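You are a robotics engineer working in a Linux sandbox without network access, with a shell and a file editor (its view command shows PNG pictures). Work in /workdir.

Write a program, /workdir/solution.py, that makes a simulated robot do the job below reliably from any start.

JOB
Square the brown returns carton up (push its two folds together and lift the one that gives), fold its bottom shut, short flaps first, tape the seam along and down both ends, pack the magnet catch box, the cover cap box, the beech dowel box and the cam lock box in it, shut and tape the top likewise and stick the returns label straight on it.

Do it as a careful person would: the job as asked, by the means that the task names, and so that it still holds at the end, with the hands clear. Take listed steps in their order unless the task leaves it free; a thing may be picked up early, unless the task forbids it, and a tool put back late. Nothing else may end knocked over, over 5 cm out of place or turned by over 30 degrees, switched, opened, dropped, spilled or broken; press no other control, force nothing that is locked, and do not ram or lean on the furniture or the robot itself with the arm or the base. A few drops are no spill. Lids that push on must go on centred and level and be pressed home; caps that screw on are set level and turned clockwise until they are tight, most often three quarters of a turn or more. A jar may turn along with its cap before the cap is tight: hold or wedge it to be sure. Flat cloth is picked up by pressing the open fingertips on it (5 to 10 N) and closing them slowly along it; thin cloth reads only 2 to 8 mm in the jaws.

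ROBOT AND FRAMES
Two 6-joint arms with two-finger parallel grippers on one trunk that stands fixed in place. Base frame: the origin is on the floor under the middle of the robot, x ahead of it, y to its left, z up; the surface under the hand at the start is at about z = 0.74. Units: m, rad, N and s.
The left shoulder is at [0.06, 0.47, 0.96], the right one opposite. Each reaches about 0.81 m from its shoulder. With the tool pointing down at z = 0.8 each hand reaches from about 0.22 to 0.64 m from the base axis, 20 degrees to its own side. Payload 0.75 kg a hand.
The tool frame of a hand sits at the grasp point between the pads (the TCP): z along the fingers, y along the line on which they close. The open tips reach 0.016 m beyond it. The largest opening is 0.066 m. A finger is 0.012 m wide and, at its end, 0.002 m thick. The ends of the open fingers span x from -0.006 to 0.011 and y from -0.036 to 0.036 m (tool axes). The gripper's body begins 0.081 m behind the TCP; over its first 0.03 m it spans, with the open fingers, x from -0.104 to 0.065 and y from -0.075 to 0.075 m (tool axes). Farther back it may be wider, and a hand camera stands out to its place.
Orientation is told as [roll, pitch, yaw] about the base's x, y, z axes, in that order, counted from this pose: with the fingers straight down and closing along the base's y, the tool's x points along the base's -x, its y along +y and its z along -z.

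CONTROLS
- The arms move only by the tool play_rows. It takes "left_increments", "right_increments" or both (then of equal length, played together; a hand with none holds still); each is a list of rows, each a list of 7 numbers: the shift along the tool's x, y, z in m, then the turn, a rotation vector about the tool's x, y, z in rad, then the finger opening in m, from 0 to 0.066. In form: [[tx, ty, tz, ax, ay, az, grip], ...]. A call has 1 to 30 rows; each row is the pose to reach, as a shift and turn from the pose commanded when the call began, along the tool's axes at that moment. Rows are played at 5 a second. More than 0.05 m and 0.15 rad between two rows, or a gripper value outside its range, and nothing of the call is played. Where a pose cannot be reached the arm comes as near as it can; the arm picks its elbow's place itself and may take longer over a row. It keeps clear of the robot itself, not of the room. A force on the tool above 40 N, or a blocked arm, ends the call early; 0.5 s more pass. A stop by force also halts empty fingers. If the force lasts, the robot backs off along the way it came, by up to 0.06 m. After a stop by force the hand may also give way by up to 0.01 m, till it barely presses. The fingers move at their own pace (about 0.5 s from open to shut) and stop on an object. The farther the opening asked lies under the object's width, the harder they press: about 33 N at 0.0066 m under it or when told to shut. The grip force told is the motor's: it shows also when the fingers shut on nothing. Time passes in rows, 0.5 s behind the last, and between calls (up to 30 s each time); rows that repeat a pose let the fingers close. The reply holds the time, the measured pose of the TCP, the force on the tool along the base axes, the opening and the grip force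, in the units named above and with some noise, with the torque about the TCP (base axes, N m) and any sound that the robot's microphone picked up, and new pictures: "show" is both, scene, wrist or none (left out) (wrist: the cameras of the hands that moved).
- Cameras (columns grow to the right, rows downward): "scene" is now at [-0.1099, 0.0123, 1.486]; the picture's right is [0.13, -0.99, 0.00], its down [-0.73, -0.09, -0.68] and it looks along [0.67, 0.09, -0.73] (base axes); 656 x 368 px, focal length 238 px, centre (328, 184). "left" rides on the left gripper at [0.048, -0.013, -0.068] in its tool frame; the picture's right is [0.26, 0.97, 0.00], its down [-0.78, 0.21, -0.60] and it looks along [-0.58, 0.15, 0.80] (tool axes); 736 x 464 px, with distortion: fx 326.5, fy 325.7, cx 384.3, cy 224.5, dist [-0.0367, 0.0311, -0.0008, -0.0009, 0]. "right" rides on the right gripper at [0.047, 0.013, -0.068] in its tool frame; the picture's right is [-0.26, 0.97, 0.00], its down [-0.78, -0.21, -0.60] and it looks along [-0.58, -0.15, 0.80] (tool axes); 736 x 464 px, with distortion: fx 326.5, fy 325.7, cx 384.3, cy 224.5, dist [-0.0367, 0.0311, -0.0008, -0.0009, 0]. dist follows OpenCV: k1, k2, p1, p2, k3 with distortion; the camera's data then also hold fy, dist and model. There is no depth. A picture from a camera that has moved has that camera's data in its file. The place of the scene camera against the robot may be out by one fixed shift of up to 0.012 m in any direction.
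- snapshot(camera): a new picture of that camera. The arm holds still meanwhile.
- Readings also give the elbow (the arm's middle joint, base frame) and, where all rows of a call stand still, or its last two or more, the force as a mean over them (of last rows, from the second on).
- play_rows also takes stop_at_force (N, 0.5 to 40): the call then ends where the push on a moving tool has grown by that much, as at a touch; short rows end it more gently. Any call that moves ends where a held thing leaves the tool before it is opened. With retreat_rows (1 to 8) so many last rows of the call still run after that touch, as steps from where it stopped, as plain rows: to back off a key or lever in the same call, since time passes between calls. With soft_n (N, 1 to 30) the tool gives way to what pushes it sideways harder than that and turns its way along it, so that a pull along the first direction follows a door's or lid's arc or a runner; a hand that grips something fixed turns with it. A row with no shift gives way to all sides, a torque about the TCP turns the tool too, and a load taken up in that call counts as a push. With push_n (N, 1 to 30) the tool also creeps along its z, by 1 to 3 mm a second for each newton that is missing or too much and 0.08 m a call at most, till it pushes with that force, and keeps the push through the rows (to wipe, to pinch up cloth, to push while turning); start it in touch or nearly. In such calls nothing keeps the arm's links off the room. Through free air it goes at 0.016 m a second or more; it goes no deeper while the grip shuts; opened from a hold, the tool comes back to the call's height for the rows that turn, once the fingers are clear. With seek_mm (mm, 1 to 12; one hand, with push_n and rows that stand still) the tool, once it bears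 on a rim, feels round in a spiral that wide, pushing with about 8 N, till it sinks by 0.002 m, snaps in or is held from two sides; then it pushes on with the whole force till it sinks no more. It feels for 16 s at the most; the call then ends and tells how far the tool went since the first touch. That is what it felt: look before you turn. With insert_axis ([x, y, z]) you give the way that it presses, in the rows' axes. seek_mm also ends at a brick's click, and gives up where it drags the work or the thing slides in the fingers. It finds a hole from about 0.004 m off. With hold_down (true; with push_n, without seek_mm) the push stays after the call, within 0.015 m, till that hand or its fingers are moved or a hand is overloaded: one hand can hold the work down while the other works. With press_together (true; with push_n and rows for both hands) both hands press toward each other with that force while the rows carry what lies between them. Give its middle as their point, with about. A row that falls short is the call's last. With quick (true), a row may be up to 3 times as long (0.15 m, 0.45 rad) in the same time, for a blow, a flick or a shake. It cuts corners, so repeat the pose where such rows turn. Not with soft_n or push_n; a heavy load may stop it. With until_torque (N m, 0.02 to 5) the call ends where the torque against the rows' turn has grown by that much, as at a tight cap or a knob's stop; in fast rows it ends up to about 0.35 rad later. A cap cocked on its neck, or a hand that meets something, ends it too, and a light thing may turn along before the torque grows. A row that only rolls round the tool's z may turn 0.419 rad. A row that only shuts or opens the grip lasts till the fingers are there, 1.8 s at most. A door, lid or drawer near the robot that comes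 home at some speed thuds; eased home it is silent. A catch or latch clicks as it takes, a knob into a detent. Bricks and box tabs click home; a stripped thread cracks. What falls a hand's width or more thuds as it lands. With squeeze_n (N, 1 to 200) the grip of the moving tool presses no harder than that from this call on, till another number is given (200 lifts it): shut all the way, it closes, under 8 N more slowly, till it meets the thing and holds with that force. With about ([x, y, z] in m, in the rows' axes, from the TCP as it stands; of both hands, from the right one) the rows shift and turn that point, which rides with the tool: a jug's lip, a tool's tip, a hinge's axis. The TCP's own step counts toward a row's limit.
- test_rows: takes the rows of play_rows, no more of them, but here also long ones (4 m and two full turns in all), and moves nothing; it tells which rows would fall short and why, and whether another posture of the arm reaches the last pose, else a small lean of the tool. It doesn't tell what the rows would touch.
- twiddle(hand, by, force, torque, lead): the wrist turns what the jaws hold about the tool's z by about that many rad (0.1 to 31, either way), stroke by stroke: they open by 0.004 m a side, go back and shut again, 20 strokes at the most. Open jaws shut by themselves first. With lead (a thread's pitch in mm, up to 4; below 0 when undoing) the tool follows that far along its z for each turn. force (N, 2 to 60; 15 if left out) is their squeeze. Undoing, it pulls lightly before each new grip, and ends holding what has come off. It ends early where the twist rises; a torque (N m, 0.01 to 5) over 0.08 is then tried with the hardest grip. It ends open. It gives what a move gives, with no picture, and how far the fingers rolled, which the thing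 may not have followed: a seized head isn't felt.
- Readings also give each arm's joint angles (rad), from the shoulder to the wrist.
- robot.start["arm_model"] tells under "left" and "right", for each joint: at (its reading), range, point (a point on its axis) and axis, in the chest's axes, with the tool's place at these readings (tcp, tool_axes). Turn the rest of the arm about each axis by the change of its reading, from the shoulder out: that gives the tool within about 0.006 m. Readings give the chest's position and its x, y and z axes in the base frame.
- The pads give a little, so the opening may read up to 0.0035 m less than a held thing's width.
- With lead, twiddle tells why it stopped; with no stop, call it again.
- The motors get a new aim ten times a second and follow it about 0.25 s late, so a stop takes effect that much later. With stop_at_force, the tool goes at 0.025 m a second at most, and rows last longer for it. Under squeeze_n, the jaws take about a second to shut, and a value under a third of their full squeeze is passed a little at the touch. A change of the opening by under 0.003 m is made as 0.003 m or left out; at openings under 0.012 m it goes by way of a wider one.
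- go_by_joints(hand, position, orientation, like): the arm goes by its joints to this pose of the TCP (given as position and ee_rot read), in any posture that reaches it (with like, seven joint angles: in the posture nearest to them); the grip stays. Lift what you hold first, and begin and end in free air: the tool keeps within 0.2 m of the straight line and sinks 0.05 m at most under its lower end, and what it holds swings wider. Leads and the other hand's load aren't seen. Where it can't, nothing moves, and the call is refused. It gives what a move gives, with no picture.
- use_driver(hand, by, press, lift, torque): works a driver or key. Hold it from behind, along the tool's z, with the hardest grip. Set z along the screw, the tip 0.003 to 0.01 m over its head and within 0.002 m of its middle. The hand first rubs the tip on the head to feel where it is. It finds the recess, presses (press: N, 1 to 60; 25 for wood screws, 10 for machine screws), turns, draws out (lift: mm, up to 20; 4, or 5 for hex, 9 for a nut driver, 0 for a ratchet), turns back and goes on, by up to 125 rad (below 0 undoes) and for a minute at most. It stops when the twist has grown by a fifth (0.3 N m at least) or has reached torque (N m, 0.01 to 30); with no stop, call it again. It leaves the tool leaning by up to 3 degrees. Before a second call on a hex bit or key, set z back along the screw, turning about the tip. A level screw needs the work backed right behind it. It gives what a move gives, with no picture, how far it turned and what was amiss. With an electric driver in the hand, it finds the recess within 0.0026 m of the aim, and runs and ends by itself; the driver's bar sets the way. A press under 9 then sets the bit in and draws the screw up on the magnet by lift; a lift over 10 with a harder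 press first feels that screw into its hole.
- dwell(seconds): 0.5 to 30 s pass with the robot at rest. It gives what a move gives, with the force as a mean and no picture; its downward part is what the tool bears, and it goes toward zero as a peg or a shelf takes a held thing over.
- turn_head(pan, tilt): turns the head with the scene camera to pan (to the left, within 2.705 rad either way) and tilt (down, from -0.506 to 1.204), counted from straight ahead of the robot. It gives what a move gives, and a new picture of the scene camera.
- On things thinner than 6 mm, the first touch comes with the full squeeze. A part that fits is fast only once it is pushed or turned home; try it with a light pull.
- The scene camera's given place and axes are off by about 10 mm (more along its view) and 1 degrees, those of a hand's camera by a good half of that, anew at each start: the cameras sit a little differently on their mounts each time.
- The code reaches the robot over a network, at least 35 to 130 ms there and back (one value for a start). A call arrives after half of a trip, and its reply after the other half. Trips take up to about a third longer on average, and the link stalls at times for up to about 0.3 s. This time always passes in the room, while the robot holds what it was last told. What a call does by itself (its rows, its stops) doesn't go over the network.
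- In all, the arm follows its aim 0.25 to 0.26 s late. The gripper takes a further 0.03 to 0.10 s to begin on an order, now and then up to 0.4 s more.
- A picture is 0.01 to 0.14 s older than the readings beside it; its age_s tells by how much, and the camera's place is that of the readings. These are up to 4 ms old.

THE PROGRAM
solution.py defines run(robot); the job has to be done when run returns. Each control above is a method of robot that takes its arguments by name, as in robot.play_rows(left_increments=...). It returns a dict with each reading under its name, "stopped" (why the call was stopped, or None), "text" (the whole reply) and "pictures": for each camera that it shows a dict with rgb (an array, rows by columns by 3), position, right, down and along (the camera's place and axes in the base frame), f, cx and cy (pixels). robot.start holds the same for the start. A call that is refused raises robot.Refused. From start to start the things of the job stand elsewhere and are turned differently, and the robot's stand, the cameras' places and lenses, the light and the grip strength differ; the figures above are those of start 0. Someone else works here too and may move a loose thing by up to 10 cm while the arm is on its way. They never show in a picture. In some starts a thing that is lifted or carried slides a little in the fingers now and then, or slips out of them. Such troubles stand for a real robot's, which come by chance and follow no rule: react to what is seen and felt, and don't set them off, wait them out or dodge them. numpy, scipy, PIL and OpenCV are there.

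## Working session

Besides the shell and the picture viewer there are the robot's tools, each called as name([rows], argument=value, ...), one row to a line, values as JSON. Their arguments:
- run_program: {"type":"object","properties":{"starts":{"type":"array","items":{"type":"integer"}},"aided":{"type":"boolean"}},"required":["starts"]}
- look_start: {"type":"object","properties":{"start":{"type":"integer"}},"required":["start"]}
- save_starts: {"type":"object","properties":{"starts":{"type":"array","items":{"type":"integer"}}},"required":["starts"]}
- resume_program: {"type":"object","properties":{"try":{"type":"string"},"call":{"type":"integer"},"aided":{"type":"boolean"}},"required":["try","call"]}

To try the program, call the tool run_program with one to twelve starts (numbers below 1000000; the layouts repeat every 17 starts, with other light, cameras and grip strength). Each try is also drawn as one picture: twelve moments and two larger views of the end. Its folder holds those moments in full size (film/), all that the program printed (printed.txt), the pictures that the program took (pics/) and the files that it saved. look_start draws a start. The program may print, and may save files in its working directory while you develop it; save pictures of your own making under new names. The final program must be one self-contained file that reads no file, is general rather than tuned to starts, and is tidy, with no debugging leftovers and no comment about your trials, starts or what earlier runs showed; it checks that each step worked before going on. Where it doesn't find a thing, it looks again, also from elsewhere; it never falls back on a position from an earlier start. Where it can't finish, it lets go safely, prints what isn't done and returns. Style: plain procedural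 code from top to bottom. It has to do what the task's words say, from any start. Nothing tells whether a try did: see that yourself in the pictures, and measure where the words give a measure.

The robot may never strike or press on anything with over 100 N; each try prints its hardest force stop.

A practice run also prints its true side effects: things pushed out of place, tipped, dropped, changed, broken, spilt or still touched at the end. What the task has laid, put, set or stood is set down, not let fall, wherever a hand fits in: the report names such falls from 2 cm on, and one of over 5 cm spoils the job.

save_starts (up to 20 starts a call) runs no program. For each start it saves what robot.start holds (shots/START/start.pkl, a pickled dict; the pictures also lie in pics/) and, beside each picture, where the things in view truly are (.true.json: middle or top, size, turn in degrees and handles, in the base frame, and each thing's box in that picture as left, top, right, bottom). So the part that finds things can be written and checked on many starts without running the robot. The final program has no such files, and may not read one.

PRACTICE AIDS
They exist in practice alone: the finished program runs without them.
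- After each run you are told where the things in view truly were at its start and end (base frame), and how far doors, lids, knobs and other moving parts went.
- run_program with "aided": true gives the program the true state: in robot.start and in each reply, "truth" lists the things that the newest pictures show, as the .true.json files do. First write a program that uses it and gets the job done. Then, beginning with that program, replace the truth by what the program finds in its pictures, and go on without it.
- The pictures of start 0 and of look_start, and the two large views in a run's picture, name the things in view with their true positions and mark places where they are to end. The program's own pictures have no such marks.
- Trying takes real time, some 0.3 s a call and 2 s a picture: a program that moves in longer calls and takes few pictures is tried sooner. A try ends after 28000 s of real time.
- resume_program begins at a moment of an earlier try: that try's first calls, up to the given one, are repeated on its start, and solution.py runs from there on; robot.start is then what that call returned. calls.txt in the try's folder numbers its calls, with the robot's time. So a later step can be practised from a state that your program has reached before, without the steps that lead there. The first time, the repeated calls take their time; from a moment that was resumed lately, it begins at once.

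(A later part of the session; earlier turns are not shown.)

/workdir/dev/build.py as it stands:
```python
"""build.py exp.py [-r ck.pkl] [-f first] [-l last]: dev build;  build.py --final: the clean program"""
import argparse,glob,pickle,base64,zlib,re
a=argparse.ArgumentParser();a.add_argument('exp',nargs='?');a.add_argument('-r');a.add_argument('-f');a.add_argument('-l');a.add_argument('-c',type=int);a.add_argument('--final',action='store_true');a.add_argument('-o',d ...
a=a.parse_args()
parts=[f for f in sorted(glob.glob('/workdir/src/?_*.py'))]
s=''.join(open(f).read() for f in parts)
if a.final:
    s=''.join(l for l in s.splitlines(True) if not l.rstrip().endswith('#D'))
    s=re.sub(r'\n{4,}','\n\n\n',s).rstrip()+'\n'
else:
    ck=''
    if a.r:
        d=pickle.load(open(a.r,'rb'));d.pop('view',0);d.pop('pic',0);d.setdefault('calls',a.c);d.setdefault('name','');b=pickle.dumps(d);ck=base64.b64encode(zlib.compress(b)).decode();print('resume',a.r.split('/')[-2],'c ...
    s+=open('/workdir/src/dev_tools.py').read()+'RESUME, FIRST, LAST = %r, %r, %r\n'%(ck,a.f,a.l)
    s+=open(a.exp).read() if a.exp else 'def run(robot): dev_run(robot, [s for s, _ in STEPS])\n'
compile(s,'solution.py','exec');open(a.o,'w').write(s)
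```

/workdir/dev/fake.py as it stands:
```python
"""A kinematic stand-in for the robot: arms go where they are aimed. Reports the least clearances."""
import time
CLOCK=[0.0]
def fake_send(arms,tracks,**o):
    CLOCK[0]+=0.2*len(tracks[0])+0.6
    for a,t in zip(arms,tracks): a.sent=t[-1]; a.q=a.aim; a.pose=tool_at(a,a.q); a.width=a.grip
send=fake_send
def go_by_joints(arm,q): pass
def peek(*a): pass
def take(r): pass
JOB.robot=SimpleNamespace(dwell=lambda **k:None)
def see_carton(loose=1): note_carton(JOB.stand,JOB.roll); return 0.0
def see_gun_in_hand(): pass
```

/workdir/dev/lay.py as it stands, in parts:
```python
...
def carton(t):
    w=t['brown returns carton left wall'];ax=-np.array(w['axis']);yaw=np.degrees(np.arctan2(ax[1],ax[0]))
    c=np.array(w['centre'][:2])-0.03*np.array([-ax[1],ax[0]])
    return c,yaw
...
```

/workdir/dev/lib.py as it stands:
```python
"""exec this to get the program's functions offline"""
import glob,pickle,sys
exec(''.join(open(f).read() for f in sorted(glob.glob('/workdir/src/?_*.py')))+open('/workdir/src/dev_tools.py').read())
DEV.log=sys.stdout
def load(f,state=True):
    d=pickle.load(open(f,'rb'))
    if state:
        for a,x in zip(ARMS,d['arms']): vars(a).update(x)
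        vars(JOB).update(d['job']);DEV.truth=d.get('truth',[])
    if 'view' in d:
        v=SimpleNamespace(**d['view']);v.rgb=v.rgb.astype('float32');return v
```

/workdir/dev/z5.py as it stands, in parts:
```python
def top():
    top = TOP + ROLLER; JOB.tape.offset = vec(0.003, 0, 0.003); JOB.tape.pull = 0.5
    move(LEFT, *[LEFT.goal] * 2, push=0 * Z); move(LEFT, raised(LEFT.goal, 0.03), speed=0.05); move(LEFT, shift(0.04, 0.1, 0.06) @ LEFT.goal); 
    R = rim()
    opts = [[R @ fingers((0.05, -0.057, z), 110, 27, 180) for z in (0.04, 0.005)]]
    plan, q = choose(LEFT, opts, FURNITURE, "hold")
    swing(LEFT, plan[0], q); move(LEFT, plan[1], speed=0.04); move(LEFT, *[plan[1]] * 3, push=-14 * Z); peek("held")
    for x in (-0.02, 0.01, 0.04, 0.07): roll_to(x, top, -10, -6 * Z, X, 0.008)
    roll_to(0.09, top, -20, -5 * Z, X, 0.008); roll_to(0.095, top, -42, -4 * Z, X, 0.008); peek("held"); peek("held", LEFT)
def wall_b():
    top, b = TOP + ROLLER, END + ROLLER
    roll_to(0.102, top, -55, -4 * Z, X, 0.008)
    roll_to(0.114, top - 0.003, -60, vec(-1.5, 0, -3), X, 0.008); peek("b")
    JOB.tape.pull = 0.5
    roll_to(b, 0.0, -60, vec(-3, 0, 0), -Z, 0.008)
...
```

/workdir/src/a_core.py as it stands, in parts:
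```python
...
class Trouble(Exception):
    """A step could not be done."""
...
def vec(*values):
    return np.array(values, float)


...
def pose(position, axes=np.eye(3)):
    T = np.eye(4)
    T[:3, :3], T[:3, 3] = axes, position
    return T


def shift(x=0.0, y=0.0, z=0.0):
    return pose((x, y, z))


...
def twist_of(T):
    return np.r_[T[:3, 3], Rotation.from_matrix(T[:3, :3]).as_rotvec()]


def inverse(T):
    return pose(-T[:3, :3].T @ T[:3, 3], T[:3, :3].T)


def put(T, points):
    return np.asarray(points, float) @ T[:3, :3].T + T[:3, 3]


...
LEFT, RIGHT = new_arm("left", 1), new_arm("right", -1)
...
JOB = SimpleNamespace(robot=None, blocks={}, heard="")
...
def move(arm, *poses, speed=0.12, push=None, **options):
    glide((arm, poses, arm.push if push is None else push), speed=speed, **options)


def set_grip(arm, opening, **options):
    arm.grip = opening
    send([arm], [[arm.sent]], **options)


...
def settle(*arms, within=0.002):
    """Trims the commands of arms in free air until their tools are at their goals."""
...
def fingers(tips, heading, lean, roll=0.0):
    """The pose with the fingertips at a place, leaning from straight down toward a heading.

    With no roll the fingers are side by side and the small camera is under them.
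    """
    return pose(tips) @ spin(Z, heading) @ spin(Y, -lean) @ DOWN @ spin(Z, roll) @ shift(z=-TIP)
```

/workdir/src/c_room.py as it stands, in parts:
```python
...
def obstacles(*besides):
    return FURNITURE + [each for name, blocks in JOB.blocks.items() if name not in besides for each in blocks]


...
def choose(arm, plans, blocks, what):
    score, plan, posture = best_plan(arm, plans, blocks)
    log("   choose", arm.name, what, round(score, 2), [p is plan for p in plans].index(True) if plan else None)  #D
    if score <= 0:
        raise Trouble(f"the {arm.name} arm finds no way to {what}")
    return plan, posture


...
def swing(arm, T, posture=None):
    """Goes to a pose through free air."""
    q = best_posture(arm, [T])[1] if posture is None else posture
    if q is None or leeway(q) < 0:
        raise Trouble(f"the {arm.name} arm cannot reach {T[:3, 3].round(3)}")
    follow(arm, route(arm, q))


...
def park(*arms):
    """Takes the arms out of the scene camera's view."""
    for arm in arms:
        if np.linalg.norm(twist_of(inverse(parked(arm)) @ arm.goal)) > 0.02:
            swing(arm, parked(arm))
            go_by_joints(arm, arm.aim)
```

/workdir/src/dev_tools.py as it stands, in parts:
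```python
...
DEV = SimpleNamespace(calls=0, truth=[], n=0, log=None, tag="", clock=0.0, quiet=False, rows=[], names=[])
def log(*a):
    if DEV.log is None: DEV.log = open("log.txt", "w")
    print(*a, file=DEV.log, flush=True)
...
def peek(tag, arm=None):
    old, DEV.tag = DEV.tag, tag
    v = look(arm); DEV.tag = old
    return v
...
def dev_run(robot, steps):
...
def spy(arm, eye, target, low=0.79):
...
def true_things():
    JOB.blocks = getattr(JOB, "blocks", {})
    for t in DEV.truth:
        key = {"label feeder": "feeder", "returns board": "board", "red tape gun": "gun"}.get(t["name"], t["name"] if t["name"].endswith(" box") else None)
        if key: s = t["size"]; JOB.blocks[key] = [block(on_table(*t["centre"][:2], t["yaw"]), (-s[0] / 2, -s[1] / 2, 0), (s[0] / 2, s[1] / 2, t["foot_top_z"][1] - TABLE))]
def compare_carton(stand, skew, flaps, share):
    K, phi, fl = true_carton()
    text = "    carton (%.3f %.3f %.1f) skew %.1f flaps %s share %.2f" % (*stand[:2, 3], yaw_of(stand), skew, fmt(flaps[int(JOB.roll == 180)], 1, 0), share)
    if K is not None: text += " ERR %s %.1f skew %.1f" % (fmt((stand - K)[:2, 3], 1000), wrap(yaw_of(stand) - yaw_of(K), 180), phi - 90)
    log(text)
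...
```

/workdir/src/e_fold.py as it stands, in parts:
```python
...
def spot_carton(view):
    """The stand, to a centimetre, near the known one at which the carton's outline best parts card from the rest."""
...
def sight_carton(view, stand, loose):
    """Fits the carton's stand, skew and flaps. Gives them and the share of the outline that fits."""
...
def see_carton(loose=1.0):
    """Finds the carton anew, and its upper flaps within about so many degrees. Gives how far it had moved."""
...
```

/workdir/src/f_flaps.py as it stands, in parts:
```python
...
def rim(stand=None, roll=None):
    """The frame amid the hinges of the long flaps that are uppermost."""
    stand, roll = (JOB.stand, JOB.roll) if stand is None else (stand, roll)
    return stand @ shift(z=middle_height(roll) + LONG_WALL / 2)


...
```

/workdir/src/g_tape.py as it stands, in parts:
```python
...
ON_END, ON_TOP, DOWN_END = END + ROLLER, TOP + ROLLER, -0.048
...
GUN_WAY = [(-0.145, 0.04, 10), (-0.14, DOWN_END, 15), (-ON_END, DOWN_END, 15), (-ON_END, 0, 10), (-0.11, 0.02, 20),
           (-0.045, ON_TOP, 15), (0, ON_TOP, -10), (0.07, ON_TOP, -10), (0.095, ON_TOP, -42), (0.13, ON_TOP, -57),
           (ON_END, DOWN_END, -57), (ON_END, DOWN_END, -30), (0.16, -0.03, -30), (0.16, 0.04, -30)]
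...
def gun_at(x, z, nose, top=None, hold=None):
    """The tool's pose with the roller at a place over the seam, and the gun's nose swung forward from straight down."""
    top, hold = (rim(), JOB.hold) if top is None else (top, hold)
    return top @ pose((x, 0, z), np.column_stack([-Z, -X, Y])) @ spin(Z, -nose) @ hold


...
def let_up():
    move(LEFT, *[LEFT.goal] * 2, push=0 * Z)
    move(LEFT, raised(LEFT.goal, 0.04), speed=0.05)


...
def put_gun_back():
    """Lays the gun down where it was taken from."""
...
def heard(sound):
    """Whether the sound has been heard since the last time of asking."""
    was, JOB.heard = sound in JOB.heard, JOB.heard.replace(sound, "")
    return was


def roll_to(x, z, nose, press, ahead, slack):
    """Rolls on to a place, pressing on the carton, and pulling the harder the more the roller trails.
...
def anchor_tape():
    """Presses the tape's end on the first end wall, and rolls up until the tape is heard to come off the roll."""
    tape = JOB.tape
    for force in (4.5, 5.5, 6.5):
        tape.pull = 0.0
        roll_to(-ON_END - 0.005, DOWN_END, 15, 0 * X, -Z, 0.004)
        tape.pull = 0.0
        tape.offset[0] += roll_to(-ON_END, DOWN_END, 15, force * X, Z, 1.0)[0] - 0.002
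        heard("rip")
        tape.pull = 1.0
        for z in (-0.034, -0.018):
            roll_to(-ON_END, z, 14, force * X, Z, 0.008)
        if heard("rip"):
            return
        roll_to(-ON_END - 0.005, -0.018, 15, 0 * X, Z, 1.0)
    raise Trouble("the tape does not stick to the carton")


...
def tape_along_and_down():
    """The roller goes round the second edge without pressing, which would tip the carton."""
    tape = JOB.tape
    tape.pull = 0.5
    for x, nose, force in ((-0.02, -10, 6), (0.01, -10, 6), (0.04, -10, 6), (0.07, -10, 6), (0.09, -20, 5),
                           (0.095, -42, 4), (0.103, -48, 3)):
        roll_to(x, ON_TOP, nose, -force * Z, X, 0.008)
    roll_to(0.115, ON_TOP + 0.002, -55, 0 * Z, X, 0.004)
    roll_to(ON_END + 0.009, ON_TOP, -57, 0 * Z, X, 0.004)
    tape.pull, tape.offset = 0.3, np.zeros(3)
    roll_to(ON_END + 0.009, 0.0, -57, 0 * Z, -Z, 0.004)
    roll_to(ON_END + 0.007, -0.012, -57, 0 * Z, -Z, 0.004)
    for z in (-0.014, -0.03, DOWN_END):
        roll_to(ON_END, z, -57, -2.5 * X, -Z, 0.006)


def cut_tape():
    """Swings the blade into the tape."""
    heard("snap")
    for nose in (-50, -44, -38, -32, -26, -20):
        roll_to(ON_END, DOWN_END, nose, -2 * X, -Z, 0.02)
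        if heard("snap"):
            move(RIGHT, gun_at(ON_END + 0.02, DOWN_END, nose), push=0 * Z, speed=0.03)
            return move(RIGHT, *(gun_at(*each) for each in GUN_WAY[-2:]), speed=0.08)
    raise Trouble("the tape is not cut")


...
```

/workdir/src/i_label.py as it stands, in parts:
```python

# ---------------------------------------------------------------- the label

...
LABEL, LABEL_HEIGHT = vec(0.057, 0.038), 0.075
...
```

```bash
cd /workdir && cat > dev/w6.py <<'E'
def cut():
    heard("snap")
    for nose in (-50, -44, -38, -32, -26, -20):
        roll_to(ON_END, DOWN_END, nose, -2 * X, -Z, 0.02)
        if heard("snap"): break
    move(RIGHT, gun_at(ON_END + 0.02, DOWN_END, nose), push=0 * Z, speed=0.03)
    peek("out")
    T = [gun_at(*each) for each in GUN_WAY[-2:]]
    rows = [[*map(float, twist_of(inverse(RIGHT.sent) @ t)), 0.0] for t in T]
    log(JOB.robot.test_rows(right_increments=rows)["text"])
    for k in np.linspace(0, 1, 4)[1:]:
        move(RIGHT, gun_at(ON_END + 0.02 + 0.019 * k, DOWN_END + 0.018 * k, nose + 8 * k))
    for z in (-0.01, 0.01, 0.04):
        move(RIGHT, gun_at(0.16, z, -30)); 
    peek("up")
def finish():
    let_up(); park(LEFT); put_gun_back(); see_carton(15)
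    spy(RIGHT, put(rim(), (-0.27, 0.0, 0.12)), put(rim(), (-0.105, 0, -0.03)), 0.85); peek("enda", RIGHT); park(RIGHT)
exec(open("/dev/null").read())
def pinch():
    L = JOB.label
    def way(tilt, roll):
        g = fingers((0.013 - LABEL[0], 0, 0), 0, 90 - tilt, roll)
        return [L @ shift(*d) @ g for d in ((-0.04, 0, 0.012), (-0.02, 0, 0.003), (0, 0, 0), (0.008, 0, 0.02), (0.03, 0, 0.075), (0.035, 0, 0.14))]
    plan, posture = choose(RIGHT, [way(t, r) for t in (28, 33) for r in (90, -90)], obstacles("feeder"), "the label")
    spy(LEFT, put(L, (-0.03, 0.2, 0.14)), put(L, (0, 0, 0.03)), 0.88)
    RIGHT.grip = 0.024; swing(RIGHT, plan[0], posture); peek("pre", RIGHT)
    move(RIGHT, *plan[1:3], speed=0.04); settle(RIGHT); peek("at", RIGHT); peek("at", LEFT)
    set_grip(RIGHT, 0.0); peek("shut", LEFT)
    for T in plan[3:]:
        move(RIGHT, T, speed=0.03); peek("peel", LEFT); log([(t["name"], t["centre"], t.get("yaw"), t.get("tilt"), t.get("foot_top_z")) for t in DEV.truth if "label" in t["name"]])
    peek("held", RIGHT)
def run(robot): dev_run(robot, [cut, finish, pinch])
E
sed -i '/exec(open/d' dev/w6.py; python3 dev/build.py dev/w6.py -r runs/068_start3/v006s_b.pkl -c 646 -f cut
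```

```text
resume 068_start3 call 646
```

resume_program(try="068_start3", call=646, aided=true)

```text
start 3: the program ran to its end; ended at 1009 s after 3 calls; force stops 0; side effects: returns front top is still touched; returns gun is still touched; picture: runs/069_start3/film.png
truly, at the start (base frame, m): brown returns carton middle [0.41, 0.005, 0.742], turned -90.0 degrees; magnet catch box middle [0.447, 0.315, 0.767], turned 159.0 degrees; brown returns carton inside top [0.365, 0.005, 0.818], turned -90.0 degrees; cover cap box middle [0.35, 0.353, 0.767], turned 159.0 degrees; beech dowel box middle [0.412, 0.225, 0.767], turned 159.0 degrees; cam lock box middle [0.315, 0.263, 0.767], turned 159.0 degrees; returns label middle [0.514, -0.335, 0.815], turned -90.0 degrees; returns board middle [0.381, 0.289, 0.744], turned 159.0 degrees; brown returns carton back bottom flap middle [0.321, -0.145, 0.751], turned to 0.0 degrees (shut 90.0, open 0.0); brown returns carton front bottom flap middle [0.321, 0.005, 0.742], turned to 0.0 degrees (shut 90.0, open 0.0); brown returns carton back wall middle [0.41, -0.145, 0.751], turned to 178.0 degrees (shut 90.0, open 0.0); brown returns carton left bottom flap middle [0.325, 0.035, 0.748], turned to 0.0 degrees (shut 90.0, open 0.0); brown returns carton left wall middle [0.41, 0.035, 0.748], turned to 2.0 degrees (shut 90.0, open 0.0); brown returns carton back top flap middle [0.499, -0.145, 0.751], turned to 0.0 degrees (shut 90.0, open 0.0); brown returns carton front top flap middle [0.499, 0.005, 0.742], turned to 0.0 degrees (shut 90.0, open 0.0); brown returns carton left top flap middle [0.495, 0.035, 0.748], turned to 0.0 degrees (shut 90.0, open 0.0)
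truly, at the end (base frame, m): brown returns carton middle [0.406, 0.101, 0.792], turned -55.0 degrees; brown returns carton inside top [0.343, 0.057, 0.748], turned -55.0 degrees; cam lock box middle [0.312, 0.264, 0.767], turned 157.0 degrees; returns label middle [0.514, -0.335, 0.815], turned -90.0 degrees; brown returns carton front top flap middle [0.375, 0.079, 0.843], turned to 90.4 degrees (shut 90.0, open 0.0); red tape gun middle [0.286, 0.136, 0.941], turned -51.0 degrees; brown returns carton right top flap middle [0.383, -0.002, 0.837], turned to 92.7 degrees (shut 90.0, open 0.0); brown returns carton left top flap middle [0.306, 0.112, 0.838], turned to 92.4 degrees (shut 90.0, open 0.0); brown returns carton back top flap middle [0.314, 0.031, 0.843], turned to 90.1 degrees (shut 90.0, open 0.0); brown returns carton right wall middle [0.405, -0.033, 0.792], turned to 88.2 degrees (shut 90.0, open 0.0); brown returns carton left wall middle [0.283, 0.142, 0.792], turned to 88.2 degrees (shut 90.0, open 0.0); brown returns carton back wall middle [0.283, 0.009, 0.792], turned to 91.8 degrees (shut 90.0, open 0.0); returns board middle [0.381, 0.289, 0.744], turned 159.0 degrees; leaflet middle [0.82, -0.03, 0.873], turned -90.0 degrees
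truly, parts that move: brown returns carton back bottom flap turns from 90 (shut) to 0 (open) degrees: 0 at the start, 0 to 0 on the way, 0 at the end; brown returns carton front bottom flap turns from 90 (shut) to 0 (open) degrees: 0 at the start, 0 to 0 on the way, 0 at the end; brown returns carton back wall turns from 90 (shut) to 0 (open) degrees: 178 at the start, 91.8 to 178 on the way, 91.8 at the end; brown returns carton left bottom flap turns from 90 (shut) to 0 (open) degrees: 0 at the start, 0 to 0 on the way, 0 at the end; brown returns carton left wall turns from 90 (shut) to 0 (open) degrees: 2 at the start, 2 to 88.2 on the way, 88.2 at the end; brown returns carton back top flap turns from 90 (shut) to 0 (open) degrees: 0 at the start, 0 to 90.1 on the way, 90.1 at the end; brown returns carton front top flap turns from 90 (shut) to 0 (open) degrees: 0 at the start, 0 to 90.4 on the way, 90.4 at the end; brown returns carton left top flap turns from 90 (shut) to 0 (open) degrees: 0 at the start, 0 to 92.4 on the way, 92.4 at the end
FAILED <run_path>.Trouble: stopped in row 3 (right hand): the arm was blocked; the commanded pose is now the measured one
```

```bash
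cd /workdir && cut -c1-200 runs/069_start3/log.txt; tail -5 runs/069_start3/calls.txt; ls runs/069_start3/film; python3 dev/mont.py runs/069_start3/film/09* runs/069_start3/film/11* runs/068_start3/film/09* runs/068_start3/film/11* -c 2
```

```text
== cut call 646 t=0 real 0
    647 r p[0.252 0.196 0.953] e[3.6 1.4 17.1] r[-3.9 -5.4 -0.2] f[-1 12 1] w25.6 q[1.5 0.9 1.2 1.1 -1.0 -1.9]
  R [121 0 -48] off [-16.1 -8.0 31.0] pull 0.7 aside -0.7 w25.6 e5 94 ip rip rip
    648 r p[0.251 0.193 0.945] e[3.1 -1.5 8.9] r[-3.0 -3.4 0.1] f[0 7 7] w27.6 q[1.5 0.9 1.2 1.1 -1.0 -1.8]
    !! None heard: rip
  R [121 0 -48] off [-13.5 -3.8 18.2] pull 8.0 aside 1.3 w27.6 e5 116 ip rip rip
    649 r p[0.252 0.187 0.944] e[-5.3 5.4 -3.3] r[-8.6 -7.2 0.4] f[0 -10 1] w27.8 q[1.5 0.9 1.3 1.1 -1.0 -1.8]
    !! stopped in row 3 (right hand): the arm was blocked; the commanded pose is now the measured one stopped in row 3 (right hand): the arm was blocked; the commanded pose is now the measured one
FAILED <run_path>.Trouble: stopped in row 3 (right hand): the arm was blocked; the commanded pose is now the measured one ['line 1839, in dev_run', 'line 1877, in cut', 'line 1454, in roll_to', 'line 
645 1005.6 s play_rows
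646 1005.7 s snapshot
647 1007.1 s play_rows
648 1008.0 s play_rows
649 1009.2 s play_rows
00_913s.png
01_913s.png
02_962s.png
03_962s.png
04_962s.png
05_962s.png
06_1006s.png
07_1006s.png
08_1006s.png
09_1006s.png
10_1009s.png
11_1009s.png
```

View /workdir/dev/v.png

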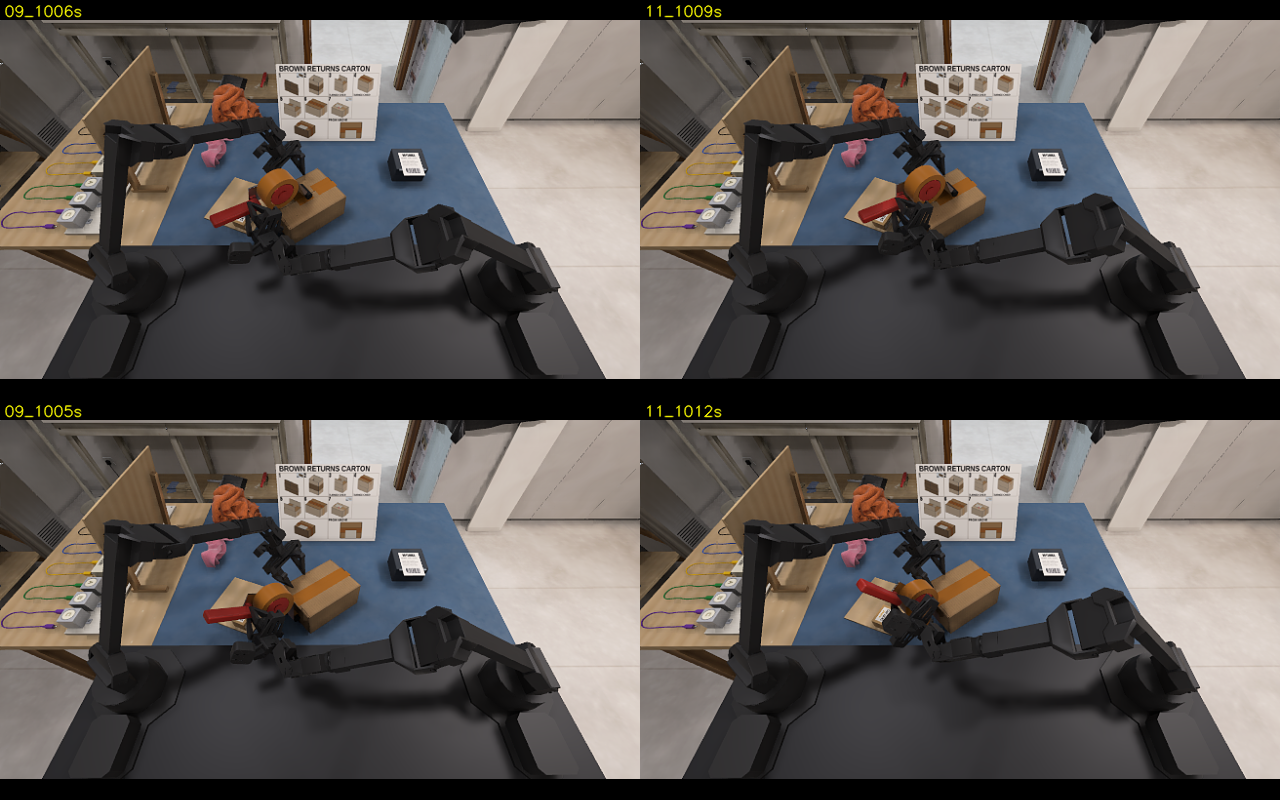

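```bash
cd /workdir && python3 dev/mont.py runs/069_start3/film/00* runs/069_start3/film/02* runs/069_start3/film/05* runs/068_start3/film/04* runs/068_start3/film/06* runs/068_start3/film/08* -c 3; diff <(cut -d' ' -f1,2,4 runs/069_start3/calls.txt | sed -n '580,646p') <(cut -d' ' -f1,2,4 runs/068_start3/calls.txt| sed -n '580,646p') | grep '^[<>]' | sort -k2,2n -s | awk 'NR%6<2' | head -40 | tr '\n' ';'
```

```text
< 604 949.0 play_rows;> 606 950.5 play_rows;< 607 951.4 play_rows;> 609 953.2 play_rows;< 610 954.1 play_rows;> 612 956.1 play_rows;< 615 959.3 play_rows;> 621 966.6 play_rows;< 622 967.9 play_rows;> 630 983.8 play_rows;< 631 987.0 play_rows;> 633 989.7 play_rows;< 634 991.4 play_rows;> 636 995.8 play_rows;< 637 997.4 play_rows;> 639 999.7 play_rows;< 640 1000.9 play_rows;> 642 1002.4 play_rows;< 643 1003.6 play_rows;> 645 1005.4 play_rows;< 646 1005.7 snapshot;
```

View /workdir/dev/v.png

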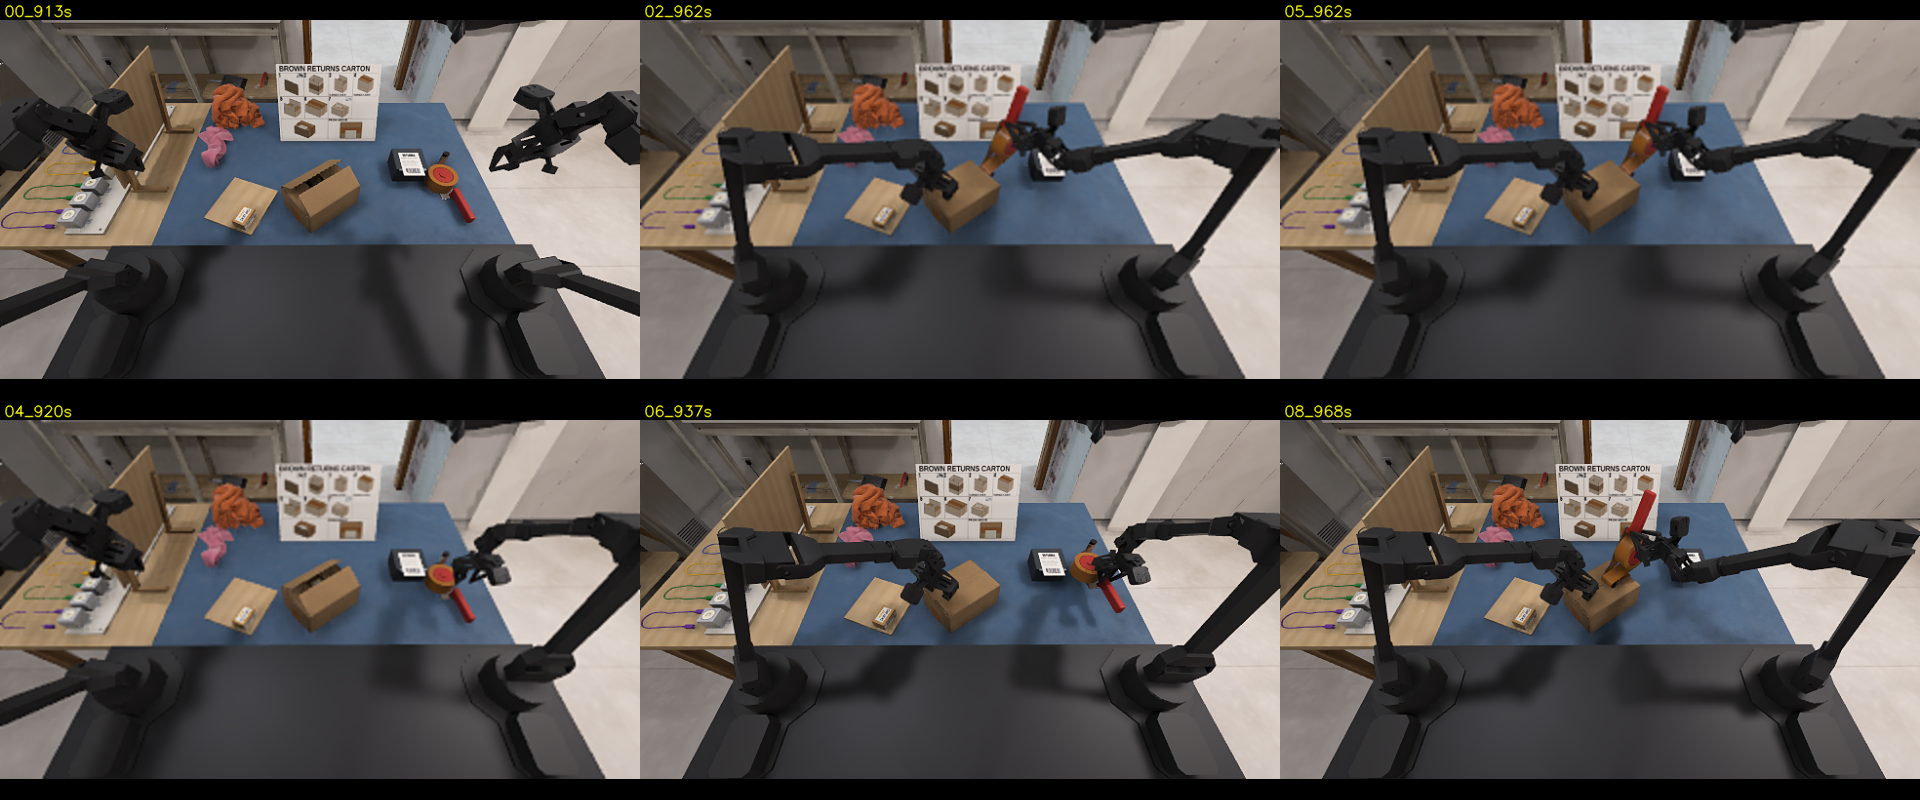

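```bash
cd /workdir && cat > dev/t20.py <<'E'
exec(open('/workdir/dev/lib.py').read())
import time
for f in ('v003s_tape_seam','v005s_top','v006s_b'):
  for off in ((0,0),(0.03,0.0),(-0.06,0.0)):
    v=load('runs/068_start3/%s.pkl'%f);t=time.time()
    JOB.stand=JOB.stand@shift(*off)
    compare_carton(*sight_carton(v,spot_carton(v),1.0))
print(time.time()-t)
E
python3 dev/t20.py
```

```text
    carton (0.388 0.005 127.5) skew -2.0 flaps [90 90 90 90] share 0.93 ERR [1.1 2.0] 0.4 skew -1.8
    carton (0.388 0.005 127.5) skew -2.0 flaps [90 90 90 90] share 0.93 ERR [1.1 2.0] 0.4 skew -1.8
    carton (0.388 0.005 127.5) skew -2.0 flaps [90 90 90 90] share 0.93 ERR [1.1 2.0] 0.4 skew -1.8
    carton (0.387 0.006 127.3) skew -2.1 flaps [90 90 90 90] share 0.97 ERR [0.4 2.4] 0.5 skew -1.8
    carton (0.387 0.006 127.3) skew -2.1 flaps [90 90 90 90] share 0.97 ERR [0.4 2.4] 0.5 skew -1.8
    carton (0.387 0.006 127.3) skew -2.1 flaps [90 90 90 90] share 0.97 ERR [0.4 2.4] 0.5 skew -1.8
    carton (0.388 0.005 127.4) skew -1.6 flaps [90 90 90 90] share 0.91 ERR [1.7 1.5] 0.7 skew -1.8
    carton (0.388 0.005 127.4) skew -1.6 flaps [90 90 90 90] share 0.91 ERR [1.7 1.5] 0.7 skew -1.8
    carton (0.388 0.005 127.4) skew -1.6 flaps [90 90 90 90] share 0.91 ERR [1.7 1.5] 0.7 skew -1.8
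0.3147435188293457
```

```bash
cd /workdir && python3 - <<'E'
s=open('src/g_tape.py').read()
s=s.replace('''        tape.pull = 0.0
        tape.offset[0] += roll_to(-ON_END, DOWN_END, 15, force * X, Z, 1.0)[0] - 0.002
        heard("rip")
''','''        tape.pull = 0.0
        heard("rip")
        tape.offset[0] += roll_to(-ON_END, DOWN_END, 15, force * X, Z, 1.0)[0] - 0.002
''')
s=s.replace('''    for x, nose, force in ((-0.02, -10, 6), (0.01, -10, 6), (0.04, -10, 6), (0.07, -10, 6), (0.09, -20, 5),
                           (0.095, -42, 4), (0.103, -48, 3)):
        roll_to(x, ON_TOP, nose, -force * Z, X, 0.008)
''','''    for x in (-0.02, 0.01, 0.04, 0.07):
        roll_to(x, ON_TOP, -10, -6 * Z, X, 0.008)
        if x > 0 and see_carton() > 0.012:
            raise Trouble("the tape gun drags the carton along")
    for x, nose, force in ((0.09, -20, 5), (0.095, -42, 4), (0.103, -48, 3)):
        roll_to(x, ON_TOP, nose, -force * Z, X, 0.008)
''')
open('src/g_tape.py','w').write(s)
s=open('dev/w6.py').read()
s=s.replace("def cut():","def cut_tape():").replace("    let_up(); park(LEFT); put_gun_back(); see_carton(15)\n","").replace("[cut, finish","[tape_seam, finish")
open('dev/w6.py','w').write(s)
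E
python3 dev/build.py dev/w6.py -r runs/067_start3/ck_tape_seam.pkl
```

```text
resume 067_start3 call 586
```

resume_program(try="067_start3", call=586, aided=true)

```text
start 3: the program ran to its end; ended at 1050 s after 85 calls; force stops 0; side effects: none; picture: runs/070_start3/film.png
truly, at the start (base frame, m): brown returns carton middle [0.41, 0.005, 0.742], turned -90.0 degrees; magnet catch box middle [0.447, 0.315, 0.767], turned 159.0 degrees; brown returns carton inside top [0.365, 0.005, 0.818], turned -90.0 degrees; cover cap box middle [0.35, 0.353, 0.767], turned 159.0 degrees; beech dowel box middle [0.412, 0.225, 0.767], turned 159.0 degrees; cam lock box middle [0.315, 0.263, 0.767], turned 159.0 degrees; returns label middle [0.514, -0.335, 0.815], turned -90.0 degrees; returns board middle [0.381, 0.289, 0.744], turned 159.0 degrees; brown returns carton back bottom flap middle [0.321, -0.145, 0.751], turned to 0.0 degrees (shut 90.0, open 0.0); brown returns carton front bottom flap middle [0.321, 0.005, 0.742], turned to 0.0 degrees (shut 90.0, open 0.0); brown returns carton back wall middle [0.41, -0.145, 0.751], turned to 178.0 degrees (shut 90.0, open 0.0); brown returns carton left bottom flap middle [0.325, 0.035, 0.748], turned to 0.0 degrees (shut 90.0, open 0.0); brown returns carton left wall middle [0.41, 0.035, 0.748], turned to 2.0 degrees (shut 90.0, open 0.0); brown returns carton back top flap middle [0.499, -0.145, 0.751], turned to 0.0 degrees (shut 90.0, open 0.0); brown returns carton front top flap middle [0.499, 0.005, 0.742], turned to 0.0 degrees (shut 90.0, open 0.0); brown returns carton left top flap middle [0.495, 0.035, 0.748], turned to 0.0 degrees (shut 90.0, open 0.0)
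truly, at the end (base frame, m): brown returns carton middle [0.446, 0.051, 0.792], turned -53.0 degrees; cam lock box middle [0.312, 0.264, 0.767], turned 157.0 degrees; returns label middle [0.514, -0.335, 0.815], turned -90.0 degrees; red tape gun middle [0.442, -0.468, 0.769], turned 7.0 degrees; returns board middle [0.381, 0.289, 0.744], turned 159.0 degrees; label feeder middle [0.54, -0.335, 0.777], turned -90.0 degrees; brown returns carton left wall middle [0.322, 0.089, 0.792], turned to 88.2 degrees (shut 90.0, open 0.0); brown returns carton left top flap middle [0.346, 0.059, 0.836], turned to 95.1 degrees (shut 90.0, open 0.0)
truly, parts that move: brown returns carton back bottom flap turns from 90 (shut) to 0 (open) degrees: 0 at the start, 0 to 0 on the way, 0 at the end; brown returns carton front bottom flap turns from 90 (shut) to 0 (open) degrees: 0 at the start, 0 to 0 on the way, 0 at the end; brown returns carton back wall turns from 90 (shut) to 0 (open) degrees: 178 at the start, 91.8 to 178 on the way, 91.8 at the end; brown returns carton left bottom flap turns from 90 (shut) to 0 (open) degrees: 0 at the start, 0 to 0 on the way, 0 at the end; brown returns carton left wall turns from 90 (shut) to 0 (open) degrees: 2 at the start, 2 to 88.2 on the way, 88.2 at the end; brown returns carton back top flap turns from 90 (shut) to 0 (open) degrees: 0 at the start, 0 to 90.2 on the way, 90.2 at the end; brown returns carton front top flap turns from 90 (shut) to 0 (open) degrees: 0 at the start, 0 to 90.5 on the way, 90.5 at the end; brown returns carton left top flap turns from 90 (shut) to 0 (open) degrees: 0 at the start, 0 to 95.1 on the way, 95.1 at the end
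FAILED <run_path>.Trouble: no spy pose
```

```bash
cd /workdir; grep -v "^    [0-9]* [lr] p" runs/070_start3/log.txt | grep -v "None heard" | cut -c1-170 | tail -62
```

```text
== tape_seam call 586 t=0 real 0
  v001r_tape_seam t=920 
    gun [0.1 0.4 0.5 -3.0 -0.1 -4.1] 0.83
  v002r_tape_seam t=927 
    gun [-1.7 -1.1 -0.8 -24.7 3.2 -2.0] 0.64
  v003s_tape_seam t=937 K[0.387 0.003 0.792] x[-0.60 0.80 0.00] z[0.00 -0.00 1.00] phi=88.2 bt=88 ft=90 lt=92 rt=93
    carton (0.388 0.005 127.5) skew -2.0 flaps [90 90 90 90] share 0.93 ERR [1.1 2.0] 0.5 skew -1.8
   taping 0.57
    route 2 -0.002 [-0.007  0.036]
  v004r_tape_seam t=946 
    gun [-1.3 1.0 -2.3 41.9 19.4 -1.3] 0.43
  R [-126 0 -48] off [0.5 0.3 3.5] pull 0.0 aside 0.0 w21.6 e5 -7 
  R [-121 0 -48] off [5.9 0.2 6.1] pull 0.0 aside -0.1 w21.6 e5 30  rip
  R [-121 0 -34] off [6.1 1.5 -2.6] pull 1.0 aside -0.1 w21.8 e5 43  rip
  R [-121 0 -18] off [5.6 -1.4 2.9] pull 1.8 aside -0.5 w21.8 e5 60  rip rip
  R [-121 0 -2] off [5.8 -1.2 -0.2] pull 0.9 aside -0.2 w21.8 e5 38    rip
  R [-119 0 10] off [9.0 0.0 4.0] pull 1.0 aside 0.1 w21.8 e5 29    rip
  R [-113 0 20] off [9.9 2.4 0.6] pull -0.2 aside 0.1 w21.6 e5 6    rip
  R [-95 0 22] off [7.7 1.1 -0.0] pull 2.0 aside -0.5 w21.6 e5 -9    rip
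  R [-92 0 17] off [-1.3 2.7 -6.3] pull -0.3 aside -0.7 w22.2 e5 -65    rip rip
  R [-70 0 14] off [-0.9 1.3 -4.5] pull 0.1 aside -1.4 w22.6 e5 -65 ip rip rip
  R [-45 0 14] off [-2.4 0.5 -5.3] pull 0.3 aside -1.7 w22.6 e5 -59 ip rip rip
  v005s_top t=961 K[0.386 0.004 0.792] x[-0.60 0.80 0.00] z[0.00 -0.00 1.00] phi=88.2 bt=90 ft=90 lt=95 rt=93
  R [-20 0 14] off [0.8 -2.6 1.2] pull 0.5 aside -1.9 w22.8 e5 -7 p rip, rip
  R [10 0 14] off [-4.5 -1.4 0.3] pull 0.3 aside -1.2 w21.6 e5 3 p, rip rip
  v006s_tape_seam t=981 K[0.386 0.004 0.792] x[-0.60 0.80 0.00] z[0.00 -0.00 1.00] phi=88.2 bt=90 ft=90 lt=95 rt=93
    carton (0.386 0.006 127.1) skew -1.7 flaps [90 90 90 90] share 0.99 ERR [0.1 2.8] 0.4 skew -1.8
  R [40 0 14] off [4.4 -1.7 1.6] pull 1.6 aside -0.9 w21.6 e5 5 ip rip rip
  v007s_tape_seam t=983 K[0.386 0.004 0.792] x[-0.60 0.80 0.00] z[0.00 -0.00 1.00] phi=88.2 bt=90 ft=90 lt=95 rt=93
    carton (0.386 0.007 127.2) skew -1.5 flaps [90 90 90 90] share 0.99 ERR [0.2 3.0] 0.5 skew -1.8
  R [70 0 14] off [-5.7 -3.0 0.9] pull 0.3 aside -0.4 w21.6 e5 6 ip rip rip
  v008s_tape_seam t=985 K[0.386 0.004 0.792] x[-0.60 0.80 0.00] z[0.00 -0.00 1.00] phi=88.2 bt=90 ft=90 lt=95 rt=93
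    carton (0.387 0.006 127.5) skew -1.7 flaps [90 90 90 90] share 0.87 ERR [0.6 2.9] 0.8 skew -1.8
  R [90 0 14] off [5.1 -1.0 2.0] pull 2.0 aside 0.3 w21.6 e5 17 ip rip rip
  R [95 0 14] off [3.4 0.9 0.9] pull 0.4 aside 0.6 w21.6 e5 10 ip rip rip
  R [103 0 14] off [-2.5 0.6 1.2] pull -0.6 aside 0.4 w21.6 e5 24 ip rip rip
  R [115 0 16] off [1.4 1.3 0.6] pull 0.2 aside 0.2 w21.6 e5 -16 ip rip rip
  R [130 0 14] off [0.7 -0.0 2.2] pull -0.3 aside -0.1 w21.6 e5 -19 ip rip rip
  R [130 0 0] off [-0.5 1.6 -0.5] pull 0.3 aside -0.1 w21.6 e5 -14 ip rip rip
  R [128 0 -12] off [-1.4 1.1 0.9] pull 0.2 aside -0.5 w21.6 e5 -15 ip rip rip
  R [121 0 -14] off [-3.0 1.8 -4.8] pull 0.4 aside -0.8 w21.6 e5 -34 ip rip rip
  R [121 0 -30] off [-3.3 -1.2 9.7] pull -1.0 aside -1.2 w21.6 e5 -24 ip rip rip
  R [121 0 -30] off [-2.9 -0.3 -2.6] pull 1.9 aside -0.9 w21.6 e5 -27 ip rip rip
  R [121 0 -48] off [-3.0 -0.2 -2.6] pull 1.1 aside -0.9 w21.6 e5 -31 ip rip rip
  v009s_b t=999 K[0.386 0.004 0.792] x[-0.60 0.80 0.00] z[0.00 -0.00 1.00] phi=88.2 bt=90 ft=90 lt=95 rt=93
  R [121 0 -48] off [-2.4 1.9 -7.0] pull 0.3 aside -0.8 w21.6 e5 -19 ip rip rip
  R [121 0 -48] off [-2.7 0.1 0.5] pull -1.8 aside -1.3 w21.6 e5 -33 ip rip rip
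  R [121 0 -48] off [-0.5 0.3 1.4] pull -1.6 aside -1.3 w21.6 e5 -29 p rip snap
  v010s_out t=1004 K[0.386 0.004 0.792] x[-0.60 0.80 0.00] z[0.00 -0.00 1.00] phi=88.2 bt=90 ft=90 lt=95 rt=93
every row is in reach
  v011s_up t=1009 K[0.386 0.004 0.792] x[-0.60 0.80 0.00] z[-0.00 -0.00 1.00] phi=88.2 bt=90 ft=90 lt=95 rt=93
    route 2 0.0 [ 0.05 -0.01]
  v012s_tape_seam t=1040 K[0.386 0.003 0.792] x[-0.60 0.80 -0.00] z[0.00 0.00 1.00] phi=88.2 lt=95
    carton (0.387 0.006 126.8) skew -2.1 flaps [80 83 90 90] share 0.96 ERR [1.4 3.3] 0.1 skew -1.8
== finish call 667 t=1040 real 230
  v013r_enda t=1044 
== pinch call 671 t=1050 real 240
   choose right the label 1.0 0
FAILED <run_path>.Trouble: no spy pose ['line 1842, in dev_run', 'line 1900, in pinch', 'line 1857, in spy']
```

```bash
cd /workdir && sed -n '/v010s_out/,/v012s/p' runs/070_start3/log.txt | cut -c1-150; ls runs/070_start3/pics | tail -4; python3 dev/mont.py $(ls runs/070_start3/pics/*.png | tail -2) -c 2
```

```text
  v010s_out t=1004 K[0.386 0.004 0.792] x[-0.60 0.80 0.00] z[0.00 -0.00 1.00] phi=88.2 bt=90 ft=90 lt=95 rt=93
every row is in reach
    648 r p[0.254 0.187 0.959] e[-1.1 1.1 -7.7] r[-0.6 0.7 0.1] f[0 13 -11] w21.6 q[1.5 0.8 1.3 1.1 -1.0 -1.5]
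    649 r p[0.256 0.185 0.971] e[-0.8 0.7 -5.5] r[-0.6 0.3 0.1] f[0 13 -10] w21.6 q[1.5 0.8 1.3 1.2 -1.0 -1.5]
    650 r p[0.258 0.183 0.979] e[0.3 0.5 -6.8] r[-0.5 0.6 -0.1] f[0 12 -10] w21.6 q[1.5 0.8 1.3 1.2 -1.0 -1.4]
    651 r p[0.258 0.183 0.999] e[0.2 0.4 -5.9] r[-0.6 0.5 -0.1] f[0 0 -9] w21.6 q[1.5 0.8 1.3 1.2 -0.9 -1.5]
    652 r p[0.258 0.183 1.018] e[0.4 0.0 -7.2] r[-0.3 0.4 -0.2] f[-0 1 -10] w21.6 q[1.5 0.7 1.3 1.2 -0.9 -1.5]
    653 r p[0.259 0.182 1.048] e[1.7 -1.0 -7.0] r[-0.1 0.5 -0.3] f[0 2 -9] w21.6 q[1.5 0.7 1.3 1.3 -0.9 -1.6]
  v011s_up t=1009 K[0.386 0.004 0.792] x[-0.60 0.80 0.00] z[-0.00 -0.00 1.00] phi=88.2 bt=90 ft=90 lt=95 rt=93
    655 l p[0.403 0.082 0.845] e[0.4 2.6 -2.6] r[-0.1 1.3 1.5] f[0 3 12] w66.0 q[0.7 0.6 1.4 0.5 1.1 1.5]
    656 l p[0.405 0.080 0.887] e[2.6 0.3 -1.2] r[0.2 -0.1 0.3] f[-1 2 -5] w66.0 q[0.7 0.6 1.3 0.5 1.2 1.5]
    657 l p[0.270 0.421 1.058] e[-0.4 0.8 -1.5] r[0.2 0.3 -0.1] f[4 -2 4] w66.0 q[0.2 -0.7 2.2 0.1 1.3 -0.2]
    route 2 0.0 [ 0.05 -0.01]
    659 r p[0.461 -0.294 1.003] e[42.9 187.2 174.8] r[3.3 -37.4 58.0] f[8 2 -4] w21.6 q[0.3 -0.1 2.0 0.2 0.7 2.2]
    660 r p[0.409 -0.487 0.828] e[-1.5 -0.3 2.6] r[-0.2 -0.2 -0.0] f[-3 0 -3] w21.6 q[-0.0 0.2 2.1 -0.0 0.9 3.0]
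    661 r p[0.412 -0.488 0.769] e[1.9 -0.9 3.6] r[0.0 -0.5 -0.2] f[2 0 -1] w21.6 q[-0.0 0.4 2.1 -0.0 0.7 3.0]
    662 r p[0.409 -0.487 0.764] e[-1.5 -0.8 -0.8] r[0.0 0.2 -0.2] f[2 0 4] w21.6 q[-0.0 0.4 2.1 -0.0 0.7 3.0]
    663 r p[0.409 -0.487 0.764] e[-1.5 -0.8 -0.8] r[0.0 0.2 -0.2] f[0 0 -1] w49.6 q[-0.0 0.4 2.1 -0.0 0.7 3.0]
    664 r p[0.412 -0.490 0.835] e[1.8 -3.5 -0.4] r[0.0 -0.3 -0.2] f[0 2 -4] w49.6 q[-0.1 0.2 2.0 -0.0 0.9 3.0]
    665 r p[0.269 -0.420 1.059] e[-0.8 0.3 -1.4] r[-0.0 0.2 -0.2] f[5 1 3] w49.6 q[0.2 -0.7 2.2 0.1 1.3 -0.2]
  v012s_tape_seam t=1040 K[0.386 0.003 0.792] x[-0.60 0.80 -0.00] z[0.00 0.00 1.00] phi=88.2 lt=95
749_scene.json
749_scene.png
751_right.json
751_right.png
```

View /workdir/dev/v.png

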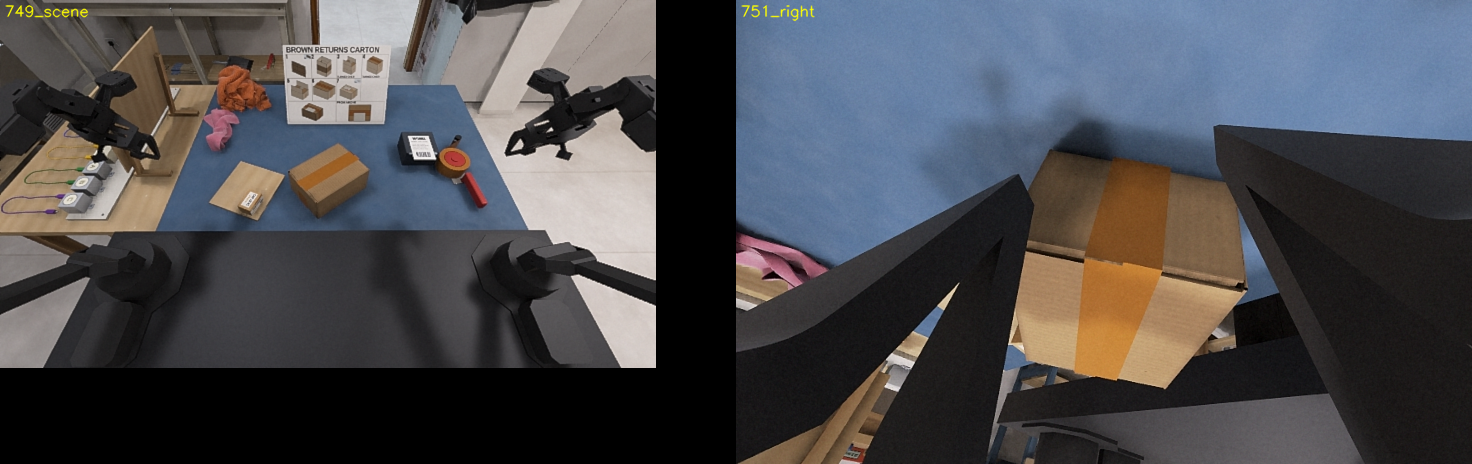

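```bash
cd /workdir
cat > dev/w7.py <<'E'
def pinch():
    L = JOB.label
    def way(tilt, roll):
        g = fingers((0.013 - LABEL[0], 0, 0), 0, 90 - tilt, roll)
        return [L @ shift(*d) @ g for d in ((-0.04, 0, 0.012), (-0.02, 0, 0.003), (0, 0, 0), (0.008, 0, 0.02), (0.03, 0, 0.075), (0.035, 0, 0.14))]
    plan, posture = choose(RIGHT, [way(t, r) for t in (28, 33) for r in (90, -90)], obstacles("feeder"), "the label")
    spy(LEFT, vec(0.46, -0.06, 0.95), put(L, (0, 0, 0.03)), 0.87)
    RIGHT.grip = 0.024; swing(RIGHT, plan[0], posture); peek("pre", RIGHT)
    move(RIGHT, *plan[1:3], speed=0.04); settle(RIGHT); peek("at", RIGHT); peek("at", LEFT)
    set_grip(RIGHT, 0.0); peek("shut", LEFT)
    for T in plan[3:]:
        move(RIGHT, T, speed=0.03); peek("peel", LEFT); log([(t["name"], t["centre"], t.get("yaw"), t.get("tilt"), t.get("foot_top_z")) for t in DEV.truth if "label" in t["name"]])
    peek("held", RIGHT)
def run(robot): dev_run(robot, [pinch])
E
cat > dev/t21.py <<'E'
exec(open('/workdir/dev/lib.py').read());exec(open('/workdir/dev/fake.py').read())
load('runs/070_start3/ck_pinch.pkl')
def settle(*a): pass
exec(open('dev/w7.py').read());trace=lambda *a:None
pinch();print(LEFT.pose[:3,3],RIGHT.q)
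E
python3 dev/t21.py 2>&1 | cut -c1-150| tail -8
```

```text
   choose right the label 1.0 0
[('returns label', [0.514, -0.335, 0.815], -90.0, 0, [0.814, 0.816]), ('label feeder', [0.54, -0.335, 0.777], -90.0, 0, [0.74, 0.815])]
[('returns label', [0.514, -0.335, 0.815], -90.0, 0, [0.814, 0.816]), ('label feeder', [0.54, -0.335, 0.777], -90.0, 0, [0.74, 0.815])]
[('returns label', [0.514, -0.335, 0.815], -90.0, 0, [0.814, 0.816]), ('label feeder', [0.54, -0.335, 0.777], -90.0, 0, [0.74, 0.815])]
[ 0.47491771 -0.13714042  0.91839183] [ 0.4835799   0.01243085  2.29090097 -1.93638718  0.4467179  -2.45969573]
```

```bash
cd /workdir && python3 dev/build.py dev/w7.py -r runs/070_start3/ck_pinch.pkl
```

```text
resume 070_start3 call 671
```

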